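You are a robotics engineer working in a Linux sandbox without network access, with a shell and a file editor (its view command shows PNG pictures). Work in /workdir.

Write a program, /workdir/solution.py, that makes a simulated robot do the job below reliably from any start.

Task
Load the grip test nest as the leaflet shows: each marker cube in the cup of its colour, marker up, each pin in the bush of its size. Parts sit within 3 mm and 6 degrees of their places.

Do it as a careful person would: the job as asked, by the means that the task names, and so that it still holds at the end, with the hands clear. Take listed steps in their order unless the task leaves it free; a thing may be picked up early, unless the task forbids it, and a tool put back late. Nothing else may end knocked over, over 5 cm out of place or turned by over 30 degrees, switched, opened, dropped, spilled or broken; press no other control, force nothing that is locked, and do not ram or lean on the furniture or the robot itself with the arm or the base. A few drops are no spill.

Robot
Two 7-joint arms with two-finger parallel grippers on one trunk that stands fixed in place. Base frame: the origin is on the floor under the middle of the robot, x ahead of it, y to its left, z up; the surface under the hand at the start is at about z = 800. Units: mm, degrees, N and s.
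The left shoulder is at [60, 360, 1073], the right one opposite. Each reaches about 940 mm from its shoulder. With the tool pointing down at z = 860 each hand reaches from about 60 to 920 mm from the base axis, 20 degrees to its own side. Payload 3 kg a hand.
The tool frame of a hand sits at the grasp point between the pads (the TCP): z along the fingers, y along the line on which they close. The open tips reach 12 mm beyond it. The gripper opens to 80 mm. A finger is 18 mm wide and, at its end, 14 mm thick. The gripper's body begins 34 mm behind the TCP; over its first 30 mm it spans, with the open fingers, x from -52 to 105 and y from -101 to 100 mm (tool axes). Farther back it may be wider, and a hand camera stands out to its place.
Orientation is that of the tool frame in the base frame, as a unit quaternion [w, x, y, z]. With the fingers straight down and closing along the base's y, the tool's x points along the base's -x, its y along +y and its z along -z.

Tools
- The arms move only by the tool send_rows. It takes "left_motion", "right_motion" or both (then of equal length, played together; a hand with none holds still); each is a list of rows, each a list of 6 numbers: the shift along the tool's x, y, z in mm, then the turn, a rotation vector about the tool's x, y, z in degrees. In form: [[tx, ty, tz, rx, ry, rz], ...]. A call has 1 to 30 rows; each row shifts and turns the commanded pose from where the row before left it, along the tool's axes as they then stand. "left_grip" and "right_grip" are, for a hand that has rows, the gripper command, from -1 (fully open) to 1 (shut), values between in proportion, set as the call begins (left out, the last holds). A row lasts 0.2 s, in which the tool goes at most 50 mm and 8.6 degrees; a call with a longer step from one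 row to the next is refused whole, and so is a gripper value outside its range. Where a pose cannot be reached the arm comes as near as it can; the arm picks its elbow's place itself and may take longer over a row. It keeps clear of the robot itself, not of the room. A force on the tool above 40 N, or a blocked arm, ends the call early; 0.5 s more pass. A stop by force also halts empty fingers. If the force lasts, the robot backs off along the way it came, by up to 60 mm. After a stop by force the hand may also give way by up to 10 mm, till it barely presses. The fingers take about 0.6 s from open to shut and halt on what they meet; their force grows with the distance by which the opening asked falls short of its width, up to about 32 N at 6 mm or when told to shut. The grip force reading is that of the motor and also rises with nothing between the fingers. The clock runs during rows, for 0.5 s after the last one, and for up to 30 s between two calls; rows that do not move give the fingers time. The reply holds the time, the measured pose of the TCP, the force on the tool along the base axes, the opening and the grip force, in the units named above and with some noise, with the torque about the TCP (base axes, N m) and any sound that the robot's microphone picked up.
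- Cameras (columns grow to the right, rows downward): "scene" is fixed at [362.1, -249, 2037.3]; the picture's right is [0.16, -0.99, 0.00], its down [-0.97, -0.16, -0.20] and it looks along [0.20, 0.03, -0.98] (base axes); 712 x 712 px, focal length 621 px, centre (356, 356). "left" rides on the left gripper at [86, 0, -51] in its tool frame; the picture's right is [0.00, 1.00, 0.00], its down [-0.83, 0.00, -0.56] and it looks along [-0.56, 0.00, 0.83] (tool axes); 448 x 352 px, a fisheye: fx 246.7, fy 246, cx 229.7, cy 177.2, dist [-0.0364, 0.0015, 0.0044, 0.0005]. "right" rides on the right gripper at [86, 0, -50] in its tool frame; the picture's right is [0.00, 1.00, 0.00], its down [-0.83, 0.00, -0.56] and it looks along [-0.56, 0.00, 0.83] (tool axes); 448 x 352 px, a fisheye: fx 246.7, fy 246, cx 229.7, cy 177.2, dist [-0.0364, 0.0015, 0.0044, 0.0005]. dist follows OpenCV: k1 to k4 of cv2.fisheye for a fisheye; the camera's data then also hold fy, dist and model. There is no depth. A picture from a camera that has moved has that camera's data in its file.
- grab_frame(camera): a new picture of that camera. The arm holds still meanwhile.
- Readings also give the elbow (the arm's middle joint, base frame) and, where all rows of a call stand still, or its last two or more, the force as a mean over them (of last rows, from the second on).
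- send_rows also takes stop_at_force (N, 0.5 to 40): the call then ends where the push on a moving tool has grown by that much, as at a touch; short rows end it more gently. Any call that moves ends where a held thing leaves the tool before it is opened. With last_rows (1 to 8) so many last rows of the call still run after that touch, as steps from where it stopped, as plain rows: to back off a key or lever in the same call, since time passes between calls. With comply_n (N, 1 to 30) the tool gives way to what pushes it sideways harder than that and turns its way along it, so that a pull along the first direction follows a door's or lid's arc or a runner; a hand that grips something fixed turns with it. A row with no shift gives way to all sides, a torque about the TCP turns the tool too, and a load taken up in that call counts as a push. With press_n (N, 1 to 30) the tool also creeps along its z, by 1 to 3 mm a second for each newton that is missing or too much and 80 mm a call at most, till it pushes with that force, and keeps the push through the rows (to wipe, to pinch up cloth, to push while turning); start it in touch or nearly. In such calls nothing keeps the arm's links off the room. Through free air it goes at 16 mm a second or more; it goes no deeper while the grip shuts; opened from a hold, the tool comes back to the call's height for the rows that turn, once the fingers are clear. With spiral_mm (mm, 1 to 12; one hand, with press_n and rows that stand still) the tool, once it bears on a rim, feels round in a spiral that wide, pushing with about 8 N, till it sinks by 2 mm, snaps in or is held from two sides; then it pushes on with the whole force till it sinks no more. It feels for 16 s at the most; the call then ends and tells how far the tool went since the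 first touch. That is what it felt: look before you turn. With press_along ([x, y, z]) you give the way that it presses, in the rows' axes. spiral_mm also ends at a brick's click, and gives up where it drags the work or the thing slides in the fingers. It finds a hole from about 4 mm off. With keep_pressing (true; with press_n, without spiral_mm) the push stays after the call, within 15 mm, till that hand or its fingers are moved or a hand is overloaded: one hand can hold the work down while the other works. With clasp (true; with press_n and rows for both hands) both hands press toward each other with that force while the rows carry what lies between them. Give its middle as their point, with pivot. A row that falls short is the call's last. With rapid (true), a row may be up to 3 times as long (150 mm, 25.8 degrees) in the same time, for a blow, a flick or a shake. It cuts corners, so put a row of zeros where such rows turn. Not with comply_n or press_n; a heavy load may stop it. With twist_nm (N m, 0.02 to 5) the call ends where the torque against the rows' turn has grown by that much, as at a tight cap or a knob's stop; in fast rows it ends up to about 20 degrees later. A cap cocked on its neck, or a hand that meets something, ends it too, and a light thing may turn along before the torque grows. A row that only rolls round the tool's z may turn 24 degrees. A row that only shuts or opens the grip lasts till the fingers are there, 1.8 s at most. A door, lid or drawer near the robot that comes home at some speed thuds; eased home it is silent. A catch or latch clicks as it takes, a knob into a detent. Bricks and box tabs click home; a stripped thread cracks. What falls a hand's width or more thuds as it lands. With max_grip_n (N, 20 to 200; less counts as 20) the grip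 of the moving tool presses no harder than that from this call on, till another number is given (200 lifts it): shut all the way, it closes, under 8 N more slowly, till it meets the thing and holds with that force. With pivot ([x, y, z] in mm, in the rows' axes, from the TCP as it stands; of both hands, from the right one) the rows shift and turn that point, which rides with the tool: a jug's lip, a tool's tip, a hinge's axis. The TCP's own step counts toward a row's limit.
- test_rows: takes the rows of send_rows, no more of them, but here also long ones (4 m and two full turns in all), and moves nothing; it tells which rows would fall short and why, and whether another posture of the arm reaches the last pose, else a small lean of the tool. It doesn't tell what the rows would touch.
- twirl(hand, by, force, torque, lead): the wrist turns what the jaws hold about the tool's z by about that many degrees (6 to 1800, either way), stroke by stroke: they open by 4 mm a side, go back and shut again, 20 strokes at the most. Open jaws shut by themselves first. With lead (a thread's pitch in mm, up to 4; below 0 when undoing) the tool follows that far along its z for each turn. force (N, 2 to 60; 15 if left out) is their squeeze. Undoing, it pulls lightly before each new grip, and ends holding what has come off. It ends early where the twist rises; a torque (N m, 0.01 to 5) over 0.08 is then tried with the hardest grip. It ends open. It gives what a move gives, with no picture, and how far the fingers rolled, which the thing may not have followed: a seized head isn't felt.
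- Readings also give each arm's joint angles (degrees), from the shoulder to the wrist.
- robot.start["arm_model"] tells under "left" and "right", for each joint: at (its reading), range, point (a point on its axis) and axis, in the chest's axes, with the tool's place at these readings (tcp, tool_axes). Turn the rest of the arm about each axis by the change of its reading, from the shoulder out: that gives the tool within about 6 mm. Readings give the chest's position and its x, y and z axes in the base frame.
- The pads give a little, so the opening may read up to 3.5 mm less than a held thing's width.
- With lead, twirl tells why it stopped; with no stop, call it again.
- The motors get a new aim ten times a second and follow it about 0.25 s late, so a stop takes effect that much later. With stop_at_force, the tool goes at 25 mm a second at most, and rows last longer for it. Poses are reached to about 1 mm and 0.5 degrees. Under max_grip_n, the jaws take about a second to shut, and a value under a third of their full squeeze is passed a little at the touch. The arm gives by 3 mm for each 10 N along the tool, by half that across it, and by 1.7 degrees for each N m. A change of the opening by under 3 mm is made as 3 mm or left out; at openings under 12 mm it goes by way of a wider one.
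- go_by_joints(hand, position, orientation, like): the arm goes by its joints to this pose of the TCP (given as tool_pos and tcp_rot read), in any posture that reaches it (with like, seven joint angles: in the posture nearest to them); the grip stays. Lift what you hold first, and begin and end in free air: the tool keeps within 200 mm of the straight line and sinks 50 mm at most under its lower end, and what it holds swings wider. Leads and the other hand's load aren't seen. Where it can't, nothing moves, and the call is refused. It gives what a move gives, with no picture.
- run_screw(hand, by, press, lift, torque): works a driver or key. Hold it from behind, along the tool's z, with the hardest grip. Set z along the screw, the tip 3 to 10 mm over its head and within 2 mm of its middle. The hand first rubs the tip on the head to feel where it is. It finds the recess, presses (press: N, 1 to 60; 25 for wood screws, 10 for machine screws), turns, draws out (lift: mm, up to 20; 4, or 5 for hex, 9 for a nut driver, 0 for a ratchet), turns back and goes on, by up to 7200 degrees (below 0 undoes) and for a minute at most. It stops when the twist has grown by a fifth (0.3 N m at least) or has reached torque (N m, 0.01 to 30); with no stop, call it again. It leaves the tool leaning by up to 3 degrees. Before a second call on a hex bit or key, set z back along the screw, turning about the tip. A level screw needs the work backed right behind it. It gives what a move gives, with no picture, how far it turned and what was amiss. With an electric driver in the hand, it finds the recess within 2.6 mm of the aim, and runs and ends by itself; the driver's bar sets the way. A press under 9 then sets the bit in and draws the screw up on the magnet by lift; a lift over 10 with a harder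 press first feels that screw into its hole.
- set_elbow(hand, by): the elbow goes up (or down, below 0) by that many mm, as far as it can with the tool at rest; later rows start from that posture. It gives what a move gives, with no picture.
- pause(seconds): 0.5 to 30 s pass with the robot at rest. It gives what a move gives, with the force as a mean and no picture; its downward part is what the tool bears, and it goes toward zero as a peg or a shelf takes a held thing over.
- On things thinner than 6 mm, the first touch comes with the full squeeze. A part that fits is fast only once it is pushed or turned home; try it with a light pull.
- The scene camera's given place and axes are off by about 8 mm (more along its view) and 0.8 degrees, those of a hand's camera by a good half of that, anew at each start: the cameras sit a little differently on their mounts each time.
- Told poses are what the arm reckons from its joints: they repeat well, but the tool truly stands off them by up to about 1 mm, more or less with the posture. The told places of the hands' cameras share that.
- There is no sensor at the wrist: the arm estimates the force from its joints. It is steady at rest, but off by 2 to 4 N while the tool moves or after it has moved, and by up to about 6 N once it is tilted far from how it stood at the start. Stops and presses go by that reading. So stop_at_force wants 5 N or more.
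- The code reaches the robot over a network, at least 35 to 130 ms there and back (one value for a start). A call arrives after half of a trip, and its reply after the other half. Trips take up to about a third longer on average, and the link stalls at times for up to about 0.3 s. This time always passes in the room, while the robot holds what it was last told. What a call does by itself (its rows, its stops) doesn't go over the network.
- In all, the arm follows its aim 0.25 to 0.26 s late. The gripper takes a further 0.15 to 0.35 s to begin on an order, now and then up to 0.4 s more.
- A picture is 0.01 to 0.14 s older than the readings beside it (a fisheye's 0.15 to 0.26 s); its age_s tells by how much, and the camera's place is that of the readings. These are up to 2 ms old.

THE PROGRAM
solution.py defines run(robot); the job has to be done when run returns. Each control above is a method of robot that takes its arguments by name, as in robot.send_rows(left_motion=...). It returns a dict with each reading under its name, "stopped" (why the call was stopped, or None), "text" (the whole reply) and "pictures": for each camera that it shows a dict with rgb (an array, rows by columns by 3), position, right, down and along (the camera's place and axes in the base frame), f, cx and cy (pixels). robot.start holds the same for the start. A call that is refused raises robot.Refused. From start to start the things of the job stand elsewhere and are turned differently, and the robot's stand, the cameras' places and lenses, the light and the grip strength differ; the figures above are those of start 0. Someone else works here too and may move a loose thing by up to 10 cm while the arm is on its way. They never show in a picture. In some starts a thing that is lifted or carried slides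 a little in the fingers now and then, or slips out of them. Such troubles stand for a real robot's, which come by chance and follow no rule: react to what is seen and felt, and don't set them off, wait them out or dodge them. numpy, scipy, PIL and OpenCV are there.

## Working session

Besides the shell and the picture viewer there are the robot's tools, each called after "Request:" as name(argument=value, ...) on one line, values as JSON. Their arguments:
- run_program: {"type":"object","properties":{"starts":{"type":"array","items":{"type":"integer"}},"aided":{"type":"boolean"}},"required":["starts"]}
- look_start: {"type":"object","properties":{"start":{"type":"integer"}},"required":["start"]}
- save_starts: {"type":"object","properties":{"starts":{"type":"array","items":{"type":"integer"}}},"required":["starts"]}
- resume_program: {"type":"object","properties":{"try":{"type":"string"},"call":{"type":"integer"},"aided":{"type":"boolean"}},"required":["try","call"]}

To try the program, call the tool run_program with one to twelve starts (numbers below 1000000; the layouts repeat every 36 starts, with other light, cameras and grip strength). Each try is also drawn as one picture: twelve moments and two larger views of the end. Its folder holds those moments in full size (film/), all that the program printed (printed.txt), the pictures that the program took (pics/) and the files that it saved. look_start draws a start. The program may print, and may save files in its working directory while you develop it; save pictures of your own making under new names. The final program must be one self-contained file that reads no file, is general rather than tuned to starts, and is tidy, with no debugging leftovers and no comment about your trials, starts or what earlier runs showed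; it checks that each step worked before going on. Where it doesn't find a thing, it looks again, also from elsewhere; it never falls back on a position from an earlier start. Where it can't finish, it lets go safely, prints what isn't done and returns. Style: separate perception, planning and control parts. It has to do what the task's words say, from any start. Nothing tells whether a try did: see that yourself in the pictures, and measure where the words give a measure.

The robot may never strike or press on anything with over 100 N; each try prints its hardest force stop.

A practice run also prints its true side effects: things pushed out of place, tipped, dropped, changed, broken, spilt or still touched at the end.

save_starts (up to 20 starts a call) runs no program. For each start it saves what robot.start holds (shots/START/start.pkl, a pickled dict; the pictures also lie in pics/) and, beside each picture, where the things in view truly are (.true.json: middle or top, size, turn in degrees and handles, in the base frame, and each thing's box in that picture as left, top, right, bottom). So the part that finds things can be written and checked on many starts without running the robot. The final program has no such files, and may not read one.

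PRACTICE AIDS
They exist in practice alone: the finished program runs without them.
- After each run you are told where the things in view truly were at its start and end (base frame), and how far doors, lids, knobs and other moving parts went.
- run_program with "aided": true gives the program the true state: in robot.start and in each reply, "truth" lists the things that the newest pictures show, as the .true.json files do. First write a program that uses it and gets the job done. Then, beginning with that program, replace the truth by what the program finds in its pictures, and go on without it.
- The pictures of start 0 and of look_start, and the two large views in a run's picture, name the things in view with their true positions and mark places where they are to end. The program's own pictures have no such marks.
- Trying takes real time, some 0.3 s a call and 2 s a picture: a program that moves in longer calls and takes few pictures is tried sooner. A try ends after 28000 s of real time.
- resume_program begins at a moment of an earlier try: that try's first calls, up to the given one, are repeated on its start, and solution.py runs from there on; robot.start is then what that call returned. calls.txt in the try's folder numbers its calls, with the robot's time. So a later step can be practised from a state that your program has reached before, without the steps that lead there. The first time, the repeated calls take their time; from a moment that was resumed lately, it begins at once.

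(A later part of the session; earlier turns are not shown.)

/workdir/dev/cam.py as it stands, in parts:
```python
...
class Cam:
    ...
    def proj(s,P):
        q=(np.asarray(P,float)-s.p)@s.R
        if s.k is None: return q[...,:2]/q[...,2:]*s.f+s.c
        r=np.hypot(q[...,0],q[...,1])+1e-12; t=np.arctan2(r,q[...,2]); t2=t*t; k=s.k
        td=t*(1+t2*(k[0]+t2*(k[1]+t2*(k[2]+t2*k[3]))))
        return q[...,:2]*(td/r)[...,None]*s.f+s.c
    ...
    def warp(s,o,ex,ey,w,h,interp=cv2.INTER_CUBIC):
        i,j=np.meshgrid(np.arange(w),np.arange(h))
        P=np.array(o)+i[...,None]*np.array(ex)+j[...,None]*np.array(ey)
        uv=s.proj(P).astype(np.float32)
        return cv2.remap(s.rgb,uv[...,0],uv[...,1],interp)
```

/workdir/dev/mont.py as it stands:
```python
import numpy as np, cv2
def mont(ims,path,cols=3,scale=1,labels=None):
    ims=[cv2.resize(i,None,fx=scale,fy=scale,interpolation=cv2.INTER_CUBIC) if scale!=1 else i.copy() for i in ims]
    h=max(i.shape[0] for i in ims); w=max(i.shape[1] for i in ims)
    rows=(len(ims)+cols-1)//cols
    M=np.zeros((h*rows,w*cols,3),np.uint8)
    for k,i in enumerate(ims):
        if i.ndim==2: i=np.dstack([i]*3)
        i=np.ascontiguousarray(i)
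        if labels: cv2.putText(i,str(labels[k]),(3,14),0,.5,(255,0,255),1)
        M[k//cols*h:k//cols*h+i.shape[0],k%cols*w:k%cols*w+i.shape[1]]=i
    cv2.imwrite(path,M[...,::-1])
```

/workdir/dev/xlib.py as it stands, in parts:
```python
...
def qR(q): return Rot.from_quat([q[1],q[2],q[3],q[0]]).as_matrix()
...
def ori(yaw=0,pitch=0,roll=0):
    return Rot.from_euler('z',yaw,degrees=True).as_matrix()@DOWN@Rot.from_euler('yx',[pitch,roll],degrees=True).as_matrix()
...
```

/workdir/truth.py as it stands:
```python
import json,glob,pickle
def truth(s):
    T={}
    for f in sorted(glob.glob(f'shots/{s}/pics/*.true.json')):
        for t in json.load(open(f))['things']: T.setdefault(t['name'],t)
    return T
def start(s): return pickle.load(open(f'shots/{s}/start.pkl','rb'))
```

```bash
cd /workdir; grep -v -E "^(right|left)_(tcp|ft_t|joint|elbow|tool|mean|ft_f)|^chest|joints allow|^clock" runs/005_start30/printed.txt | cut -c1-210 | head -75; python3 -c "
import pickle,sys; sys.path.insert(0,'dev')
from mont import *
S=pickle.load(open('runs/005_start30/shots.pkl','rb'))
print([(i,s[0]) for i,s in enumerate(S)])
g=lambda i:S[i][2]['pictures'][S[i][1]]['rgb']
mont([g(i) for i in (0,2,4,5,6,13,14,15,17)],'v/a.png',3,1.1)
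mont([g(i) for i in (19,20,22,24,25,26,28,32,34)],'v/b.png',3,1.1)
"
```

```text
180 40 [846, -795, 830] right hand would fall short: row 3 (row 3: joint 7 at its end (1 is at the shoulder); short by 8.0 mm and 0.0 degrees; no clear posture reaches the last pose from here) ['stopped', 'text
180 45 [846, -795, 830] right hand would fall short: row 3 (row 3: joint 7 at its end (1 is at the shoulder); short by 6.0 mm and 0.0 degrees; another posture of the arm reaches the last pose) ['stopped', 'text
180 50 [846, -795, 830] right hand would fall short: row 3 (row 3: joint 2, 7 at its end (1 is at the shoulder); short by 7.0 mm and 1.0 degrees; another posture of the arm reaches the last pose) ['stopped', 't
180 55 [846, -795, 830] right hand would fall short: row 3 (row 3: joint 2, 7 at its end (1 is at the shoulder); short by 14.0 mm and 1.0 degrees; another posture of the arm reaches the last pose) ['stopped', '
180 55 [857, -795, 825] right hand would fall short: row 3 (row 3: joint 2, 7 at its end (1 is at the shoulder); short by 22.0 mm and 2.0 degrees; another posture of the arm reaches the last pose) ['stopped', '
180 60 [846, -795, 830] right hand would fall short: row 3 (row 3: joint 2, 7 at its end (1 is at the shoulder); short by 24.0 mm and 2.0 degrees; another posture of the arm reaches the last pose) ['stopped', '
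0 0 [850, -360, 860] every row is in reach ['stopped', 'text', 'every row is in reach', 'truth', 'pictures']
0 0 [860, -360, 860] every row is in reach ['stopped', 'text', 'every row is in reach', 'truth', 'pictures']
0 0 [865, -360, 860] every row is in reach ['stopped', 'text', 'every row is in reach', 'truth', 'pictures']
0 0 [870, -360, 860] every row is in reach ['stopped', 'text', 'every row is in reach', 'truth', 'pictures']
move right [ 520 -140 1000] err [-0.5  0.5  0. ] [0.   0.11 0.  ] None [] 2.6 [-1.0, 0.5, -0.7] [11.2, -1.5, 14.4, 131.5, 0.5, 50.0, 25.3]
move left [ 520.   100.5 1093. ] err [-0.3  -0.46  0.89] [ 0.   -0.17  0.  ] None [] 6.0 [0.3, 1.9, 5.2] [25.3, -8.5, -8.9, 134.3, 67.3, 58.1, -114.4]
move right [ 520 -140 1000] err [ 0.3 -0.2  0.4] [-0.19  0.17 -0.18] None [] 8.1 [-0.5, 2.2, -0.1] [11.8, -1.4, 13.7, 131.3, 0.6, 50.2, -20.1]
move right [ 520 -140 1000] err [ 0.  -0.1 -0.1] [0.16 0.16 0.32] None [] 10.2 [-1.1, 0.5, -1.7] [12.4, -1.4, 13.2, 131.5, 0.1, 49.8, -64.2]
move right [ 520 -140 1000] err [-0.2  0.6 -0.2] [ 0.06 -0.15 -0.23] None [] 12.3 [-1.3, 0.2, -1.1] [13.0, -1.4, 12.5, 131.4, 0.6, 50.0, -110.1]
move right [ 520 -140 1000] err [ 0.2 -0.3 -0.5] [-0.23  0.23  0.11] None [] 14.4 [0.6, 2.1, 0.4] [13.6, -1.4, 12.0, 131.6, 0.0, 49.7, -154.3]
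move right [ 520 -140 1000] err [ 0.  -0.6 -0.4] [-0.   -0.16 -0.  ] None [] 17.7 [-0.2, -0.4, -0.9] [12.5, -1.5, 12.9, 131.6, 0.6, 49.8, -64.9]
move left [ 520.    -9.7 1043. ] err [ 1.1  -0.12 -1.43] [ 0.07 -0.1  -0.04] None [] 19.3 [1.1, 2.1, 4.7] [31.6, 3.2, -1.6, 128.3, 78.8, 47.2, -117.7]
-0.25 50.0 0.0
0.4 24.1 0.1
1 0.0 32.0
move right [ 520 -140 1000] err [0.4 0.1 0. ] [ 0.1  -0.21 -0.05] None [] 30.8 [-2.5, 0.0, -0.6] [12.1, -1.5, 13.5, 131.5, 0.5, 49.7, -24.8]
move right [ 520 -140 1000] err [-1.1 -0.2  0. ] [-0.11  0.46  0.23] None [] 33.1 [-1.6, 0.0, -0.1] [11.5, -1.4, 14.0, 131.3, 0.8, 50.5, 25.1]
move left [ 450  500 1100] err [-1.8 -0.4  2.3] [-0.11 -0.11 -0.11] None [] 36.6 [0.8, -1.1, -0.4] [-18.4, -25.1, -1.3, 139.7, -0.6, 65.2, -19.1]
move right [757.   3. 927.] err [ 0.1 -0.1  0.1] [-0.12 -0.11 -0.12] None [] 39.1 [1.1, 0.7, -0.4] [22.1, 56.3, 10.2, 53.2, -9.0, 71.1, 37.6]
move right [757.   3. 837.] err [ 0.2 -0.7  0.2] [-0.12 -0.11 -0.12] None [] 43.6 [-0.7, 0.9, 1.0] [22.3, 62.7, 9.3, 54.9, -9.3, 62.9, 37.8]
left_width: 79.9
left_gripper_force: 0.0
right_width: 37.4
right_gripper_force: 40.9
move right [757.   3. 887.] err [0.1 0.7 0.1] [ 0.11 -0.01 -0.  ] None [] 47.4 [0.4, 1.2, -1.8] [22.5, 58.9, 9.4, 54.4, -8.8, 67.4, 37.8]
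move right [757.   3. 827.] err [-0.1  0.5  9.6] [ 0.11 -0.01 -0.  ] stopped in row 2 (right hand): the force on the tool changed by as much as was asked; the commanded pose now lies on the row's line, as far a
left_width: 79.9
left_gripper_force: 0.0
right_width: 37.4
right_gripper_force: 41.1
stopped in row 2 (right hand): the force on the tool changed by as much as was asked; the commanded pose now lies on the row's line, as far along as the tool got
move right [757.   3. 927.] err [ 0.5 -0.8  0.8] [-0.01 -0.11 -0.  ] None [] 54.1 [0.0, 1.9, -2.0] [22.7, 56.3, 9.2, 53.0, -8.1, 71.2, 37.4]
move right [ 450 -500 1100] err [-1.  -0.3 -2.4] [-0.34 -0.23  0.  ] None [] 58.3 [-1.8, 0.8, 0.0] [-9.4, -25.1, -9.6, 140.1, -4.1, 64.7, -16.4]
move left [828. 221. 926.] err [-0.7 -0.1 -0.6] [-0.04  0.21  0.21] None [] 62.0 [2.3, 2.5, 2.2] [3.2, 45.0, 9.5, 76.7, -8.0, 47.0, -0.1]
move left [828. 221. 856.] err [0.1 0.  0. ] [-0.12 -0.13 -0.12] None [] 65.6 [1.8, 0.7, 1.0] [3.7, 51.1, 8.6, 76.8, -8.5, 40.6, 0.5]
left_width: 20.9
left_gripper_force: 41.0
right_width: 48.6
right_gripper_force: 0.0
move left [828. 221. 926.] err [0.4 0.  0.5] [-0.12 -0.13 -0.12] None [] 69.2 [1.6, 1.4, -1.4] [3.4, 45.1, 9.2, 76.6, -7.6, 46.9, 0.0]
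move left [480  60 925] err [0.3 1.1 0.7] [0.17 0.07 0.19] stopped in row 11 (left hand): the held thing left the tool; the commanded pose is now the measured one [] 72.0 [1.2, -0.3, 0.7] [20.6, 4.3, 14.7, 141.
move left [480  60 860] err [ 0.   0.3 -0.4] [0.19 0.18 0.19] None [] 73.3 [1.0, 1.0, 0.3] [23.0, 14.1, 10.4, 140.7, -23.5, 15.4, 40.8]
move left [480  60 845] err [-0.3 -0.3  0.7] [-0.23 -0.01 -0.23] None [] 74.7 [1.4, 0.2, 0.6] [25.2, 16.3, 7.9, 140.2, -27.0, 13.8, 44.5]
left_width: 0.0
left_gripper_force: 32.5
right_width: 48.6
right_gripper_force: 0.2
move left [480  60 925] err [ 0.   0.  -0.6] [-0.08 -0.24  0.33] None [] 78.4 [2.2, 1.6, 0.2] [20.7, 4.5, 14.6, 141.3, -14.0, 23.5, 33.2]
move left [838. 262. 926.] err [-1.1  2.5 -0.7] [ 0.24 -0.06 -0.16] None [] 81.7 [1.8, -0.1, 1.8] [0.9, 45.5, 8.0, 75.8, -5.2, 47.1, -4.8]
move left [838. 262. 856.] err [ 0.1 -0.9 -0.3] [-0.06  0.32 -0.13] None [] 85.3 [0.8, 1.4, 1.3] [1.8, 52.0, 7.1, 74.8, -5.8, 41.9, -4.3]
left_width: 12.2
left_gripper_force: 40.8
right_width: 48.6
right_gripper_force: 0.1
move left [838. 262. 926.] err [0.1 0.8 0. ] [-0.26 -0.35 -0.11] None [] 88.9 [1.0, 0.8, 0.1] [1.5, 45.6, 7.5, 75.5, -5.3, 47.0, -4.5]
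move left [480 120 925] err [-0.3  0.3  2.2] [ 0.16 -0.04  0.19] None [] 91.8 [-0.5, -0.4, 0.2] [15.6, -0.8, 14.1, 147.9, -8.0, 21.5, 22.6]
move left [480 120 860] err [-0.4  0.5 -0.2] [-0.01 -0.15 -0.25] None [] 93.1 [1.6, 0.5, 1.9] [17.1, 10.2, 10.0, 147.4, -22.2, 11.6, 34.3]
move left [480 120 845] err [ 0.8 -0.9  4.6] [ 0.   -0.04 -0.25] stopped in row 2 (left hand): the force on the tool changed by as much as was asked; the commanded pose now lies on the row's line, as far along 
left_width: 12.2
left_gripper_force: 41.3
right_width: 48.6
right_gripper_force: 0.0
stopped in row 2 (left hand): the force on the tool changed by as much as was asked; the commanded pose now lies on the row's line, as far along as the tool got
move left [480 120 925] err [-0.7  0.8 -0.7] [ 0.15 -0.05  0.08] None [] 98.2 [2.4, -0.2, 0.9] [14.2, -0.5, 15.4, 148.0, -8.3, 21.0, 23.0]
[(0, 'g'), (1, 'g'), (2, 'g'), (3, 'g'), (4, 'g'), (5, 'g'), (6, 'g'), (7, 'own'), (8, 'g'), (9, 'own'), (10, 'g'), (11, 'own'), (12, 'g'), (13, 'g'), (14, 'pre'), (15, 'at'), (16, 'held'), (17, 'held'), (18, 's'), (19, 'pre'), (20, 'at'), (21, 'held'), (22, 'held'), (23, 'held'), (24, 'held'), (25, 'down'), (26, 'after'), (27, 'pre'), (28, 'at'), (29, 'held'), (30, 'held'), (31, 'held'), (32, 'held'), (33, 'down'), (34, 'after')]
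```

View /workdir/v/a.png

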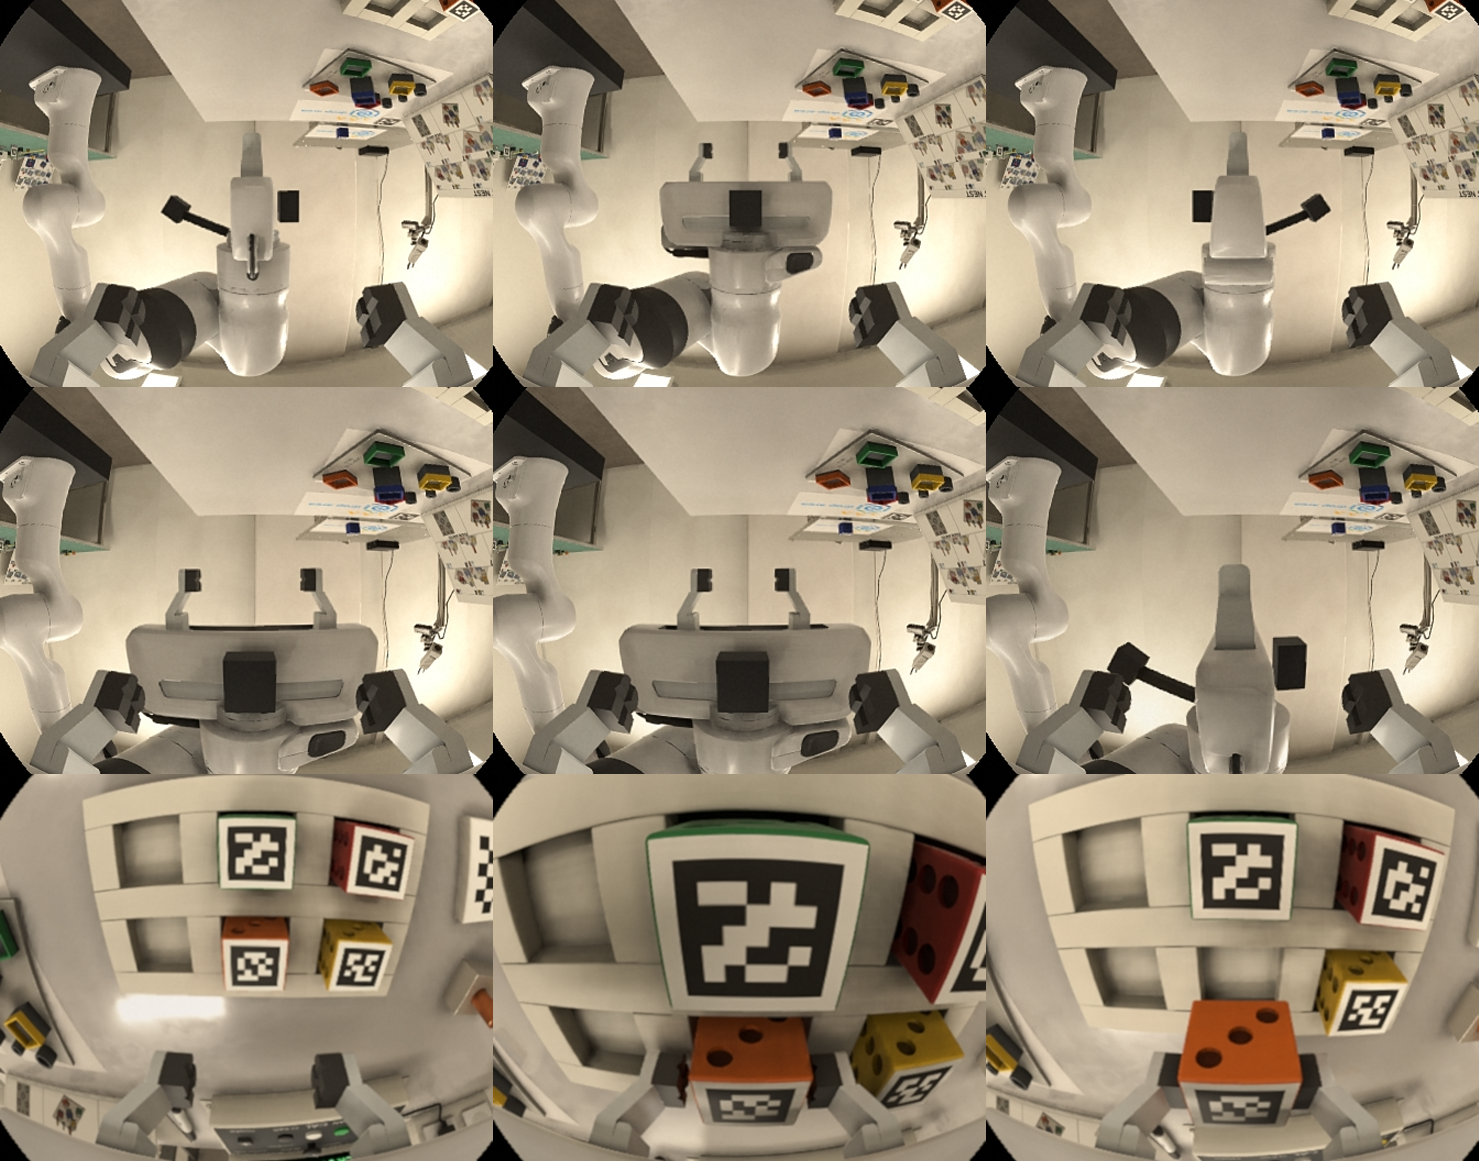

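View /workdir/v/b.png

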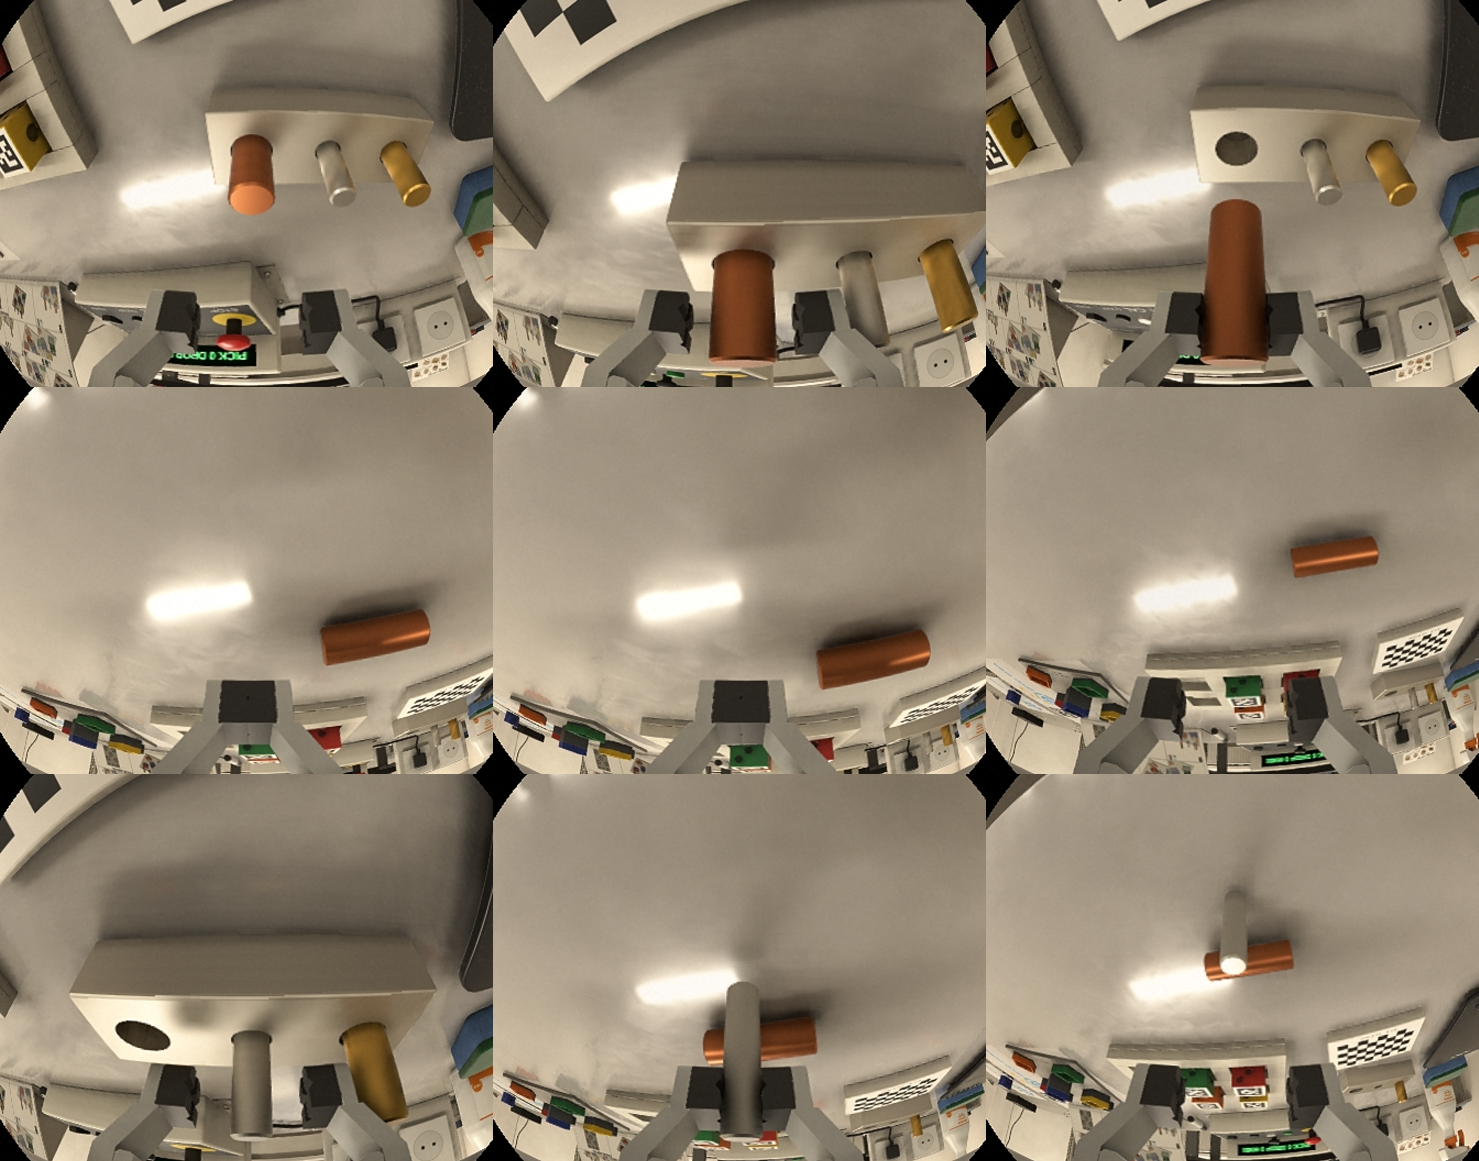

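```bash
cd /workdir; python3 -c "
import pickle,sys; sys.path.insert(0,'dev')
from mont import *; from cam import *; from xlib import qR
S=pickle.load(open('runs/005_start30/shots.pkl','rb'))
ims=[]
for i,ax in ((5,1),(13,0),(2,1),(0,0)):
    s=S[i]; c=Cam(s[2]['pictures']['left']); p=np.array(s[3]['right_tool_pos']); R=qR(s[3]['right_tcp_rot'])
    k=.33 if i in (5,13) else .66
    W,H=720,420
    im=c.warp(p-R[:,ax]*k*W/2+R[:,2]*20,R[:,ax]*k,-R[:,2]*k,W,H).copy()
    st=10 if k<.5 else 20
    for a in range(-240,241,st):
        x=int(W/2+a/k); 
        for b in range(-20,260,st): cv2.circle(im,(x,int((b+20)/k)),1 if a*b else 2,(255,0,0),-1)
    ims.append(im)
mont(ims,'v/a.png',2)
from truth import *
ims=[]
for n in (9,19,24):
    c=Cam(start(n)['pictures']['scene']); b=np.array(truth(n)['blue marker cube']['centre'])-[707,-745,19]
    ims.append(c.warp(b+[1150,750,0],[0,-2,0],[-2,0,0],850,520))
mont(ims[:1],'v/b.png',1,1.6)
"
```

```text
(no output)
```

View /workdir/v/a.png

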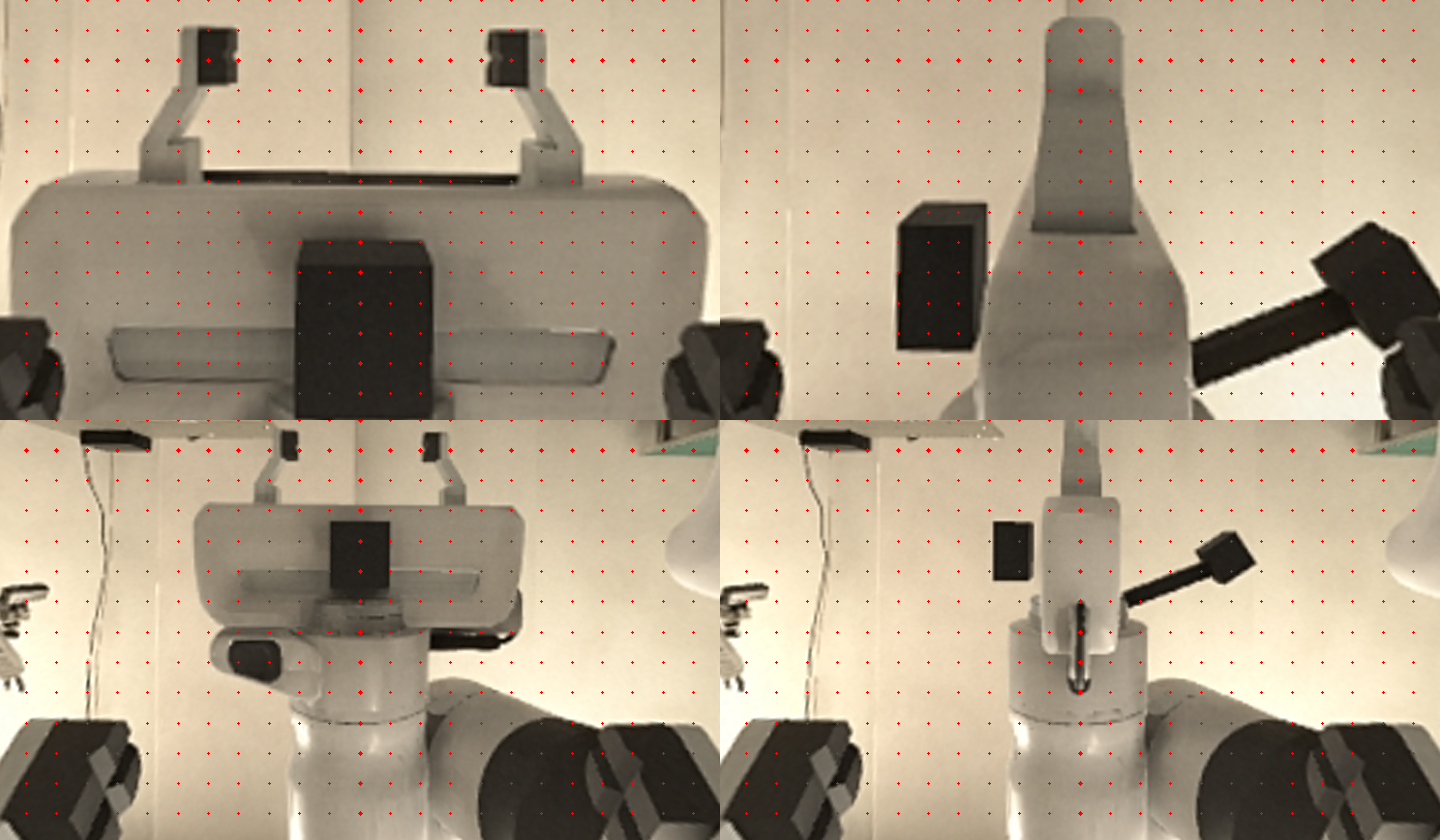

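View /workdir/v/b.png

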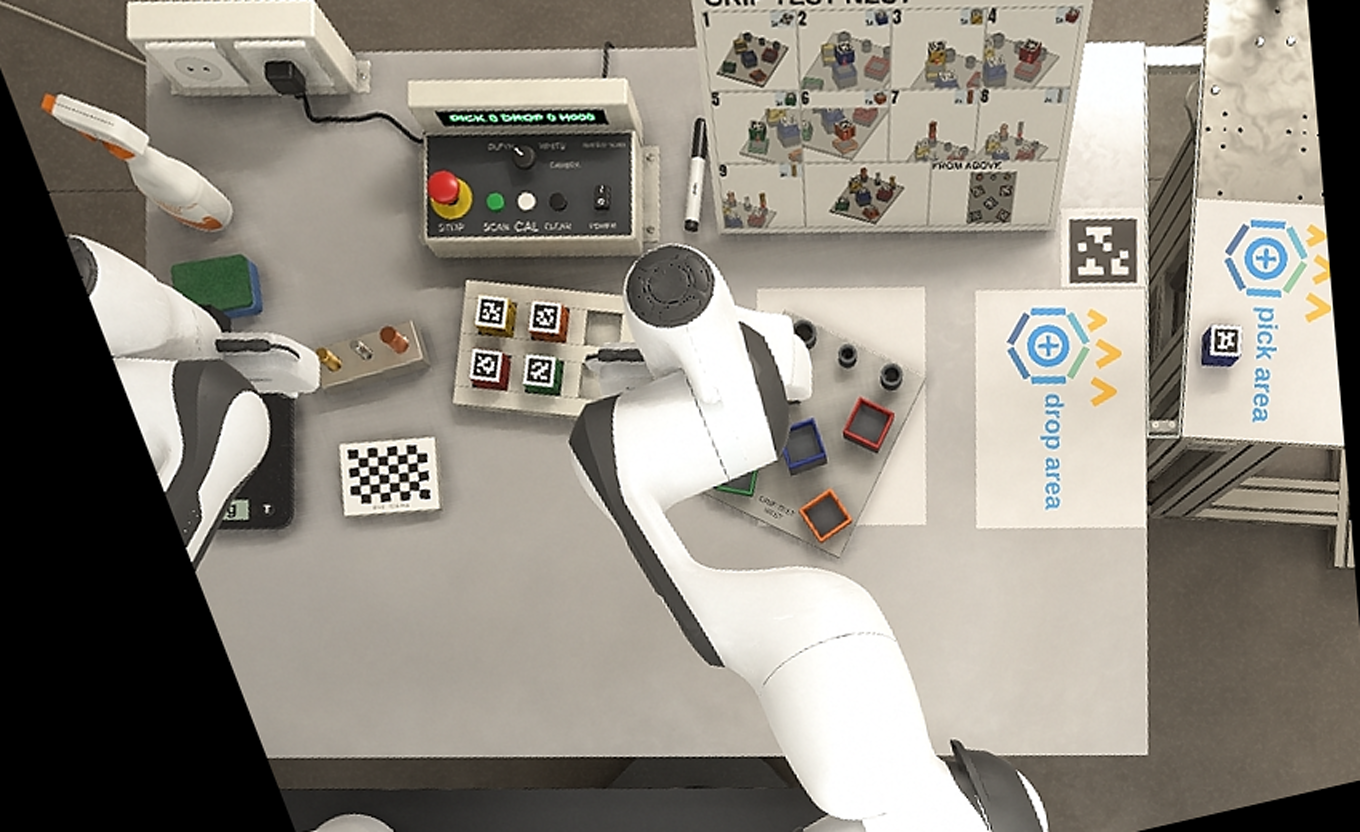

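```bash
cd /workdir; cat > dev/kin0.py <<'E'
import sys; sys.path.insert(0,'dev'); sys.path.insert(0,'.')
from xlib import *; from truth import *
np.set_printoptions(suppress=True,precision=3,linewidth=150)
for n in (0,8):
  for h in ('left','right'):
    m=start(n)['arm_model'][h]
    P=np.array(m['point']);A=np.array(m['axis']);A/=np.linalg.norm(A,axis=1)[:,None];t=np.array(m['tcp']);T=np.array(m['tool_axes']).T
    for j in range(6,-1,-1):
        R=Rot.from_rotvec(-np.radians(m['at'][j])*A[j]).as_matrix()
        P[j+1:]=(P[j+1:]-P[j])@R.T+P[j];A[j+1:]=A[j+1:]@R.T;t=R@(t-P[j])+P[j];T=R@T
    print(h,np.c_[P,A].round(2).tolist(),t,T.round(3).tolist())
E
python3 dev/kin0.py
```

```text
left [[60.0, 360.0, 0.0, 0.0, 0.0, -1.0], [60.0, 360.0, 0.0, 0.0, 1.0, 0.0], [59.98, 359.97, 315.96, -0.0, 0.0, -1.0], [142.55, 359.99, 316.01, 0.0, 1.0, -0.0], [60.15, 360.02, 699.96, -0.0, -0.0, -1.0], [60.15, 360.02, 699.96, 0.0, 1.0, -0.0], [-27.85, 360.0, 807.02, -0.0, -0.0, -1.0]] [-27.889 360.057 907.022] [[1.0, 0.0, 0.0], [-0.0, 1.0, 0.0], [-0.0, -0.0, 1.0]]
right [[60.0, -360.0, 0.0, 0.0, 0.0, 1.0], [60.0, -360.0, 0.0, -0.0, 1.0, 0.0], [59.98, -359.98, 316.01, 0.0, 0.0, 1.0], [142.47, -359.98, 316.01, -0.0, 1.0, 0.0], [59.91, -360.04, 700.06, -0.0, -0.0, 1.0], [59.91, -360.04, 700.06, -0.0, 1.0, 0.0], [-28.08, -360.03, 807.03, -0.0, -0.0, 1.0]] [ -28.119 -360.032  907.028] [[1.0, -0.0, -0.0], [0.0, 1.0, -0.0], [0.0, 0.0, 1.0]]
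left [[60.0, 360.0, 0.0, 0.0, 0.0, -1.0], [60.0, 360.0, 0.0, 0.0, 1.0, 0.0], [60.01, 360.0, 315.96, 0.0, -0.0, -1.0], [142.51, 359.96, 316.01, -0.0, 1.0, 0.0], [60.08, 359.95, 700.04, -0.0, 0.0, -1.0], [60.08, 359.95, 700.04, -0.0, 1.0, 0.0], [-27.96, 359.97, 806.98, -0.0, 0.0, -1.0]] [-27.913 359.911 906.983] [[1.0, -0.0, 0.0], [0.0, 1.0, -0.0], [-0.0, 0.0, 1.0]]
right [[60.0, -360.0, 0.0, 0.0, 0.0, 1.0], [60.0, -360.0, 0.0, -0.0, 1.0, 0.0], [60.04, -360.0, 316.0, -0.0, -0.0, 1.0], [142.45, -359.99, 316.03, -0.0, 1.0, 0.0], [59.9, -359.97, 700.07, -0.0, -0.0, 1.0], [59.9, -359.97, 700.07, -0.0, 1.0, 0.0], [-28.14, -360.01, 807.1, -0.0, -0.0, 1.0]] [ -28.086 -360.035  907.1  ] [[1.0, -0.0, -0.0], [0.0, 1.0, -0.0], [0.0, 0.0, 1.0]]
```

```bash
cd /workdir; cat > dev/kin1.py <<'E'
import sys; sys.path.insert(0,'dev'); sys.path.insert(0,'.')
from xlib import *
np.set_printoptions(suppress=True,precision=1,linewidth=150)
LIM=np.array([[-164.0, 164.0], [-99.0, 99.0], [-164.0, 164.0], [6.0, 174.0], [-164.0, 164.0], [-33.0, 179.0], [-209.0, 119.0]])
def rot(ax,a): return Rot.from_euler(ax,np.atleast_1d(a)[:,None]).as_matrix()
def ik(p,R,S=np.array([60,-360,1073.])):
    q7=np.radians(np.arange(-209,119,2.)); out=[]
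    R6=R@rot('z',-q7); W=p-R6@[-88,0,207]; v=W-S; d=np.linalg.norm(v,axis=1)
    a,b=np.hypot(82.5,316),np.hypot(82.5,384)
    with np.errstate(invalid='ignore'):
      q4=np.radians(26.76)+np.arccos((d*d-a*a-b*b)/(2*a*b)); ok=np.isfinite(q4); q4[~ok]=1
      v4=rot('y',-q4)@[82.5,0,316]+[-82.5,0,384]; v6=np.einsum('nij,ni->nj',R6,v)
      for s in (1,-1):
        q6=-np.arctan2(v6[:,0],v6[:,2])+s*np.arccos(v4[:,2]/np.hypot(v6[:,0],v6[:,2])); k=ok&np.isfinite(q6); q6[~k]=0
        u=np.einsum('nij,nj->ni',rot('y',q6),v6); q5=np.arctan2(v4[:,1],v4[:,0])-np.arctan2(u[:,1],u[:,0])
        R3=R6@rot('y',-q6)@rot('z',-q5)@rot('y',-q4)
        e=Rot.from_matrix(R3).as_euler('ZYZ')
        q=np.degrees(np.c_[e,q4,q5,q6,q7]); q[:,:6]=(q[:,:6]+180)%360-180
        E=S+R3@[82.5,0,316]
        m=np.minimum(q-LIM[:,0],LIM[:,1]-q).min(1)
        out.append(np.c_[q,d,E[:,2],m][k&(m>0)])
    return np.vstack(out)
if __name__=='__main__':
  print(ik(np.array([757,3,837.]),ori(-7))[::6])
  for p in ([846,-795,830],[797,-845,830],[747,-895,830],[797,-745,830]):
    for pit in (20,30,40,45,50,55,60):
      s=ik(np.array(p,float),ori(177,pit))
      if len(s):
        sc=np.minimum(s[:,9],s[:,3]-27)
        print(p,pit,s[sc.argmax()])
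E
python3 dev/kin1.py 2>&1 | grep -v -i warn
```

```text
[[  56.1   83.5  -72.2   50.5   73.5   80.6   15.   704.1 1083.5   15.5]
 [  38.5   64.5  -20.8   54.    20.8   64.6   27.   699.3 1139.4   34.5]
 [  20.9   63.2   12.2   54.4  -12.2   63.5   39.   698.8 1143.4   35.8]
 [   3.4   74.4   52.4   51.7  -53.    72.9   51.   702.5 1109.6   24.6]]
[846, -795, 830] 45 [ -12.4   92.5  -65.1   33.9  111.1   45.3  117.   718.  1024.8    2. ]
[846, -795, 830] 50 [ -13.    87.1  -49.9   38.   106.5   39.2  107.   715.9 1035.9   11.9]
[846, -795, 830] 55 [ -36.7   79.1   19.    43.1   45.2   16.8  103.   712.1 1056.2   16. ]
[846, -795, 830] 60 [ -42.7   81.4   33.7   44.8   40.    11.7   95.   710.5 1052.1   17.6]
[797, -845, 830] 40 [ -11.7   91.   -70.6   43.4  113.9   54.5  113.   711.9 1040.     6. ]
[797, -845, 830] 45 [ -27.8   74.2  -14.4   47.1   67.9   32.6  105.   708.2 1082.2   14. ]
[797, -845, 830] 50 [ -33.    72.6   -2.3   49.5   66.4   26.9   97.   705.4 1088.8   22. ]
[797, -845, 830] 55 [ -45.4   73.9   23.2   52.7   48.9   17.4   93.   701.1 1087.9   25.1]
[797, -845, 830] 60 [ -44.9   74.    22.4   51.7   64.4   18.3   79.   702.5 1087.    25. ]
[747, -895, 830] 40 [ -29.7   72.9  -21.3   49.1   68.4   39.9  105.   705.9 1092.2   14. ]
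[747, -895, 830] 45 [ -30.7   71.5  -18.1   51.7   74.9   37.1   97.   702.5 1098.7   22. ]
[747, -895, 830] 50 [ -40.5   69.4    1.9   54.4   65.    28.9   91.   698.7 1106.9   28. ]
[747, -895, 830] 55 [ -46.1   69.7   12.4   55.7   65.2   25.2   83.   696.7 1106.9   29.3]
[747, -895, 830] 60 [ -47.7   70.1   14.9   55.8   73.9   25.5   73.   696.6 1105.6   28.9]
[797, -745, 830] 20 [ -56.4   76.5   52.2   57.8  -52.8   47.9 -189.   693.4 1097.8   20. ]
[797, -745, 830] 30 [ -61.5   75.6   51.7   67.   -54.7   33.1 -187.   675.9 1102.1   22. ]
[797, -745, 830] 40 [ -63.7   75.8   49.5   72.   -54.7   18.5 -187.   664.4 1098.3   22. ]
[797, -745, 830] 45 [  -1.1   68.4  -41.6   71.1  104.    37.6   93.   666.6 1132.2   26. ]
[797, -745, 830] 50 [ -28.5   59.7    3.7   71.    81.2   15.9   81.   666.9 1161.1   38. ]
[797, -745, 830] 55 [ -30.2   59.9    5.7   70.3   94.2   16.7   67.   668.6 1160.3   39.1]
[797, -745, 830] 60 [ -24.8   59.6   -4.1   71.   111.9   24.2   57.   666.8 1161.8   39.4]
```

```bash
cd /workdir; cat > dev/decode.py <<'E'
import pickle,sys; sys.path.insert(0,'dev'); sys.path.insert(0,'.')
from mont import *; from cam import *; from truth import *
from scipy.optimize import minimize
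from scipy.ndimage import gaussian_filter, map_coordinates
S=pickle.load(open('runs/004_start0/shots.pkl','rb')); d=np.load('dev/nestx.npy')[:6]
C=[Cam(s[2]['pictures'][s[1]],d if s[1]=='right' else None) for s in S]
T=truth(0)
def Rz(a): return Rot.from_euler('z',a,degrees=True).as_matrix()
def face(c,o,R,half=22,n=176):
    k=2*half/n
    return c.warp(o+R@[-half+k/2,half-k/2,0],R[:,0]*k,-R[:,1]*k,n,n)
def bits(c,o,R,size,n):
    def cells(x):
        RR=R@Rz(x[2]); u=(np.arange(n+4)-(n+3)/2)*size*x[3]/(n+2); u[0]+=.15*size/(n+2); u[-1]-=.15*size/(n+2)
        P=o+np.stack([*np.meshgrid(u,-u),np.zeros((n+4,n+4))],-1)@RR.T+[x[0],x[1],0]
        uv=c.proj(P); return map_coordinates(g,[uv[...,1],uv[...,0]],order=1)
    g=gaussian_filter(c.rgb.mean(2),.5)
    def f(x):
        v=cells(x); ring=lambda a:(a.sum()-a[1:-1,1:-1].sum())/(a.size-a[1:-1,1:-1].size)
        return ring(v[1:-1,1:-1])-ring(v)-v[2:-2,2:-2].std()
    x=min(([a,b,0,1] for a in np.arange(-30,30,1.5) for b in np.arange(-30,30,1.5)),key=f)
    x=minimize(f,x,method='Powell').x; v=cells(x)[2:-2,2:-2]
    return (v>(v.max()+v.min())/2).astype(int),x
B={}; ims=[]
for name in ('yellow','red','green','orange'):
    t=T[name+' marker cube']; o=np.array(t['centre'])+[0,0,19]; R=Rz(t['yaw'])
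    B[name],x=bits(C[32],o,R,29.5,5); print(name,' '.join(''.join(map(str,r)) for r in B[name]),x.round(2))
    for k,(i,a) in enumerate(((32,-90),(34,0),(34,-90),(31,180))):
        n=R@Rz(a)[:,0]; RR=np.c_[np.cross([0,0,1],n),[0,0,1],n]
        ims.append(face(C[i],np.array(t['centre'])+19*n,RR))
    ims.append(face(C[32],o,R))
t=truth(24)['blue marker cube']
B['blue'],x=bits(Cam(start(24)['pictures']['scene']),np.array(t['centre'])+[0,0,19],Rz(t['yaw']),29.5,5); print('blue',' '.join(''.join(map(str,r)) for r in B['blue']),x.round(2))
b,x=bits(C[27],np.array([835,-608,800]),Rz(-90),86,6); print('bench',' '.join(''.join(map(str,r)) for r in b),x.round(2))
# leaflet: correlate each pattern at each quarter turn
a=np.radians(27); up=np.array([np.sin(a),0,np.cos(a)])
for vi in (25,27):
  L=Cam(S[vi][2]['pictures']['right']).warp(np.array([814.5,-430,800])+up*100,[0,-.13,0],-up*.13,700,760).mean(2).astype(np.float32)
  spots={25:dict(blue=(258,228),yellow=(157,126),red=(358,125),green=(154,333),orange=(360,332)),27:dict(blue=(262,117),green=(156,227),orange=(367,226))}[vi]
  for name,ang in dict(blue=45,yellow=30,red=0,green=15,orange=-30).items():
    if name not in spots: continue
    cx,cy=spots[name]; res={}
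    pat=np.kron(np.pad(np.pad(B[name],1),1,constant_values=1),np.ones((20,20))).astype(np.float32)
    for q in range(4):
        best=-1
        for s in (.34,.355,.37,.385):
            M=cv2.getRotationMatrix2D((89.5,89.5),ang+90*q,s); M[:,2]+=40-89.5
            tm=gaussian_filter(cv2.warpAffine(gaussian_filter(pat,1.5),M,(81,81)),2.5)
            yy,xx=np.mgrid[-40:41,-40:41]; m=(np.hypot(xx,yy)<22).astype(np.float32)
            best=max(best,cv2.matchTemplate(L[cy-45:cy+46,cx-45:cx+46],tm,cv2.TM_CCOEFF_NORMED,mask=m).max())
        res[ang+90*q]=round(float(best),2)
    print(vi,name,res)
mont(ims,'v/a.png',5)
E
python3 dev/decode.py
```

```text
yellow 11100 00101 10110 01001 11011 [ 0.82 -0.35  0.62  0.98]
red 10110 01101 11001 00111 10010 [0.21 0.13 0.09 0.98]
green 01101 10011 00110 11100 01011 [ 0.87 -0.32  1.05  0.98]
orange 00111 11010 01001 10101 01110 [ 1.32 -0.94 -0.09  0.97]
blue 11011 01110 01010 01011 11100 [ -8.04 -22.93  -2.13   0.95]
bench 011100 001000 100100 000001 010010 111011 [0.63 1.13 0.59 0.95]
25 blue {45: 0.95, 135: 0.59, 225: 0.61, 315: 0.57}
25 yellow {30: 0.93, 120: 0.36, 210: 0.33, 300: 0.36}
25 red {0: 0.95, 90: 0.39, 180: 0.44, 270: 0.41}
25 green {15: 0.93, 105: 0.28, 195: 0.74, 285: 0.28}
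25 orange {-30: 0.92, 60: 0.52, 150: 0.66, 240: 0.51}
27 blue {45: 0.87, 135: 0.53, 225: 0.6, 315: 0.52}
27 green {15: 0.71, 105: 0.33, 195: 0.62, 285: 0.28}
27 orange {-30: 0.69, 60: 0.54, 150: 0.61, 240: 0.61}
```

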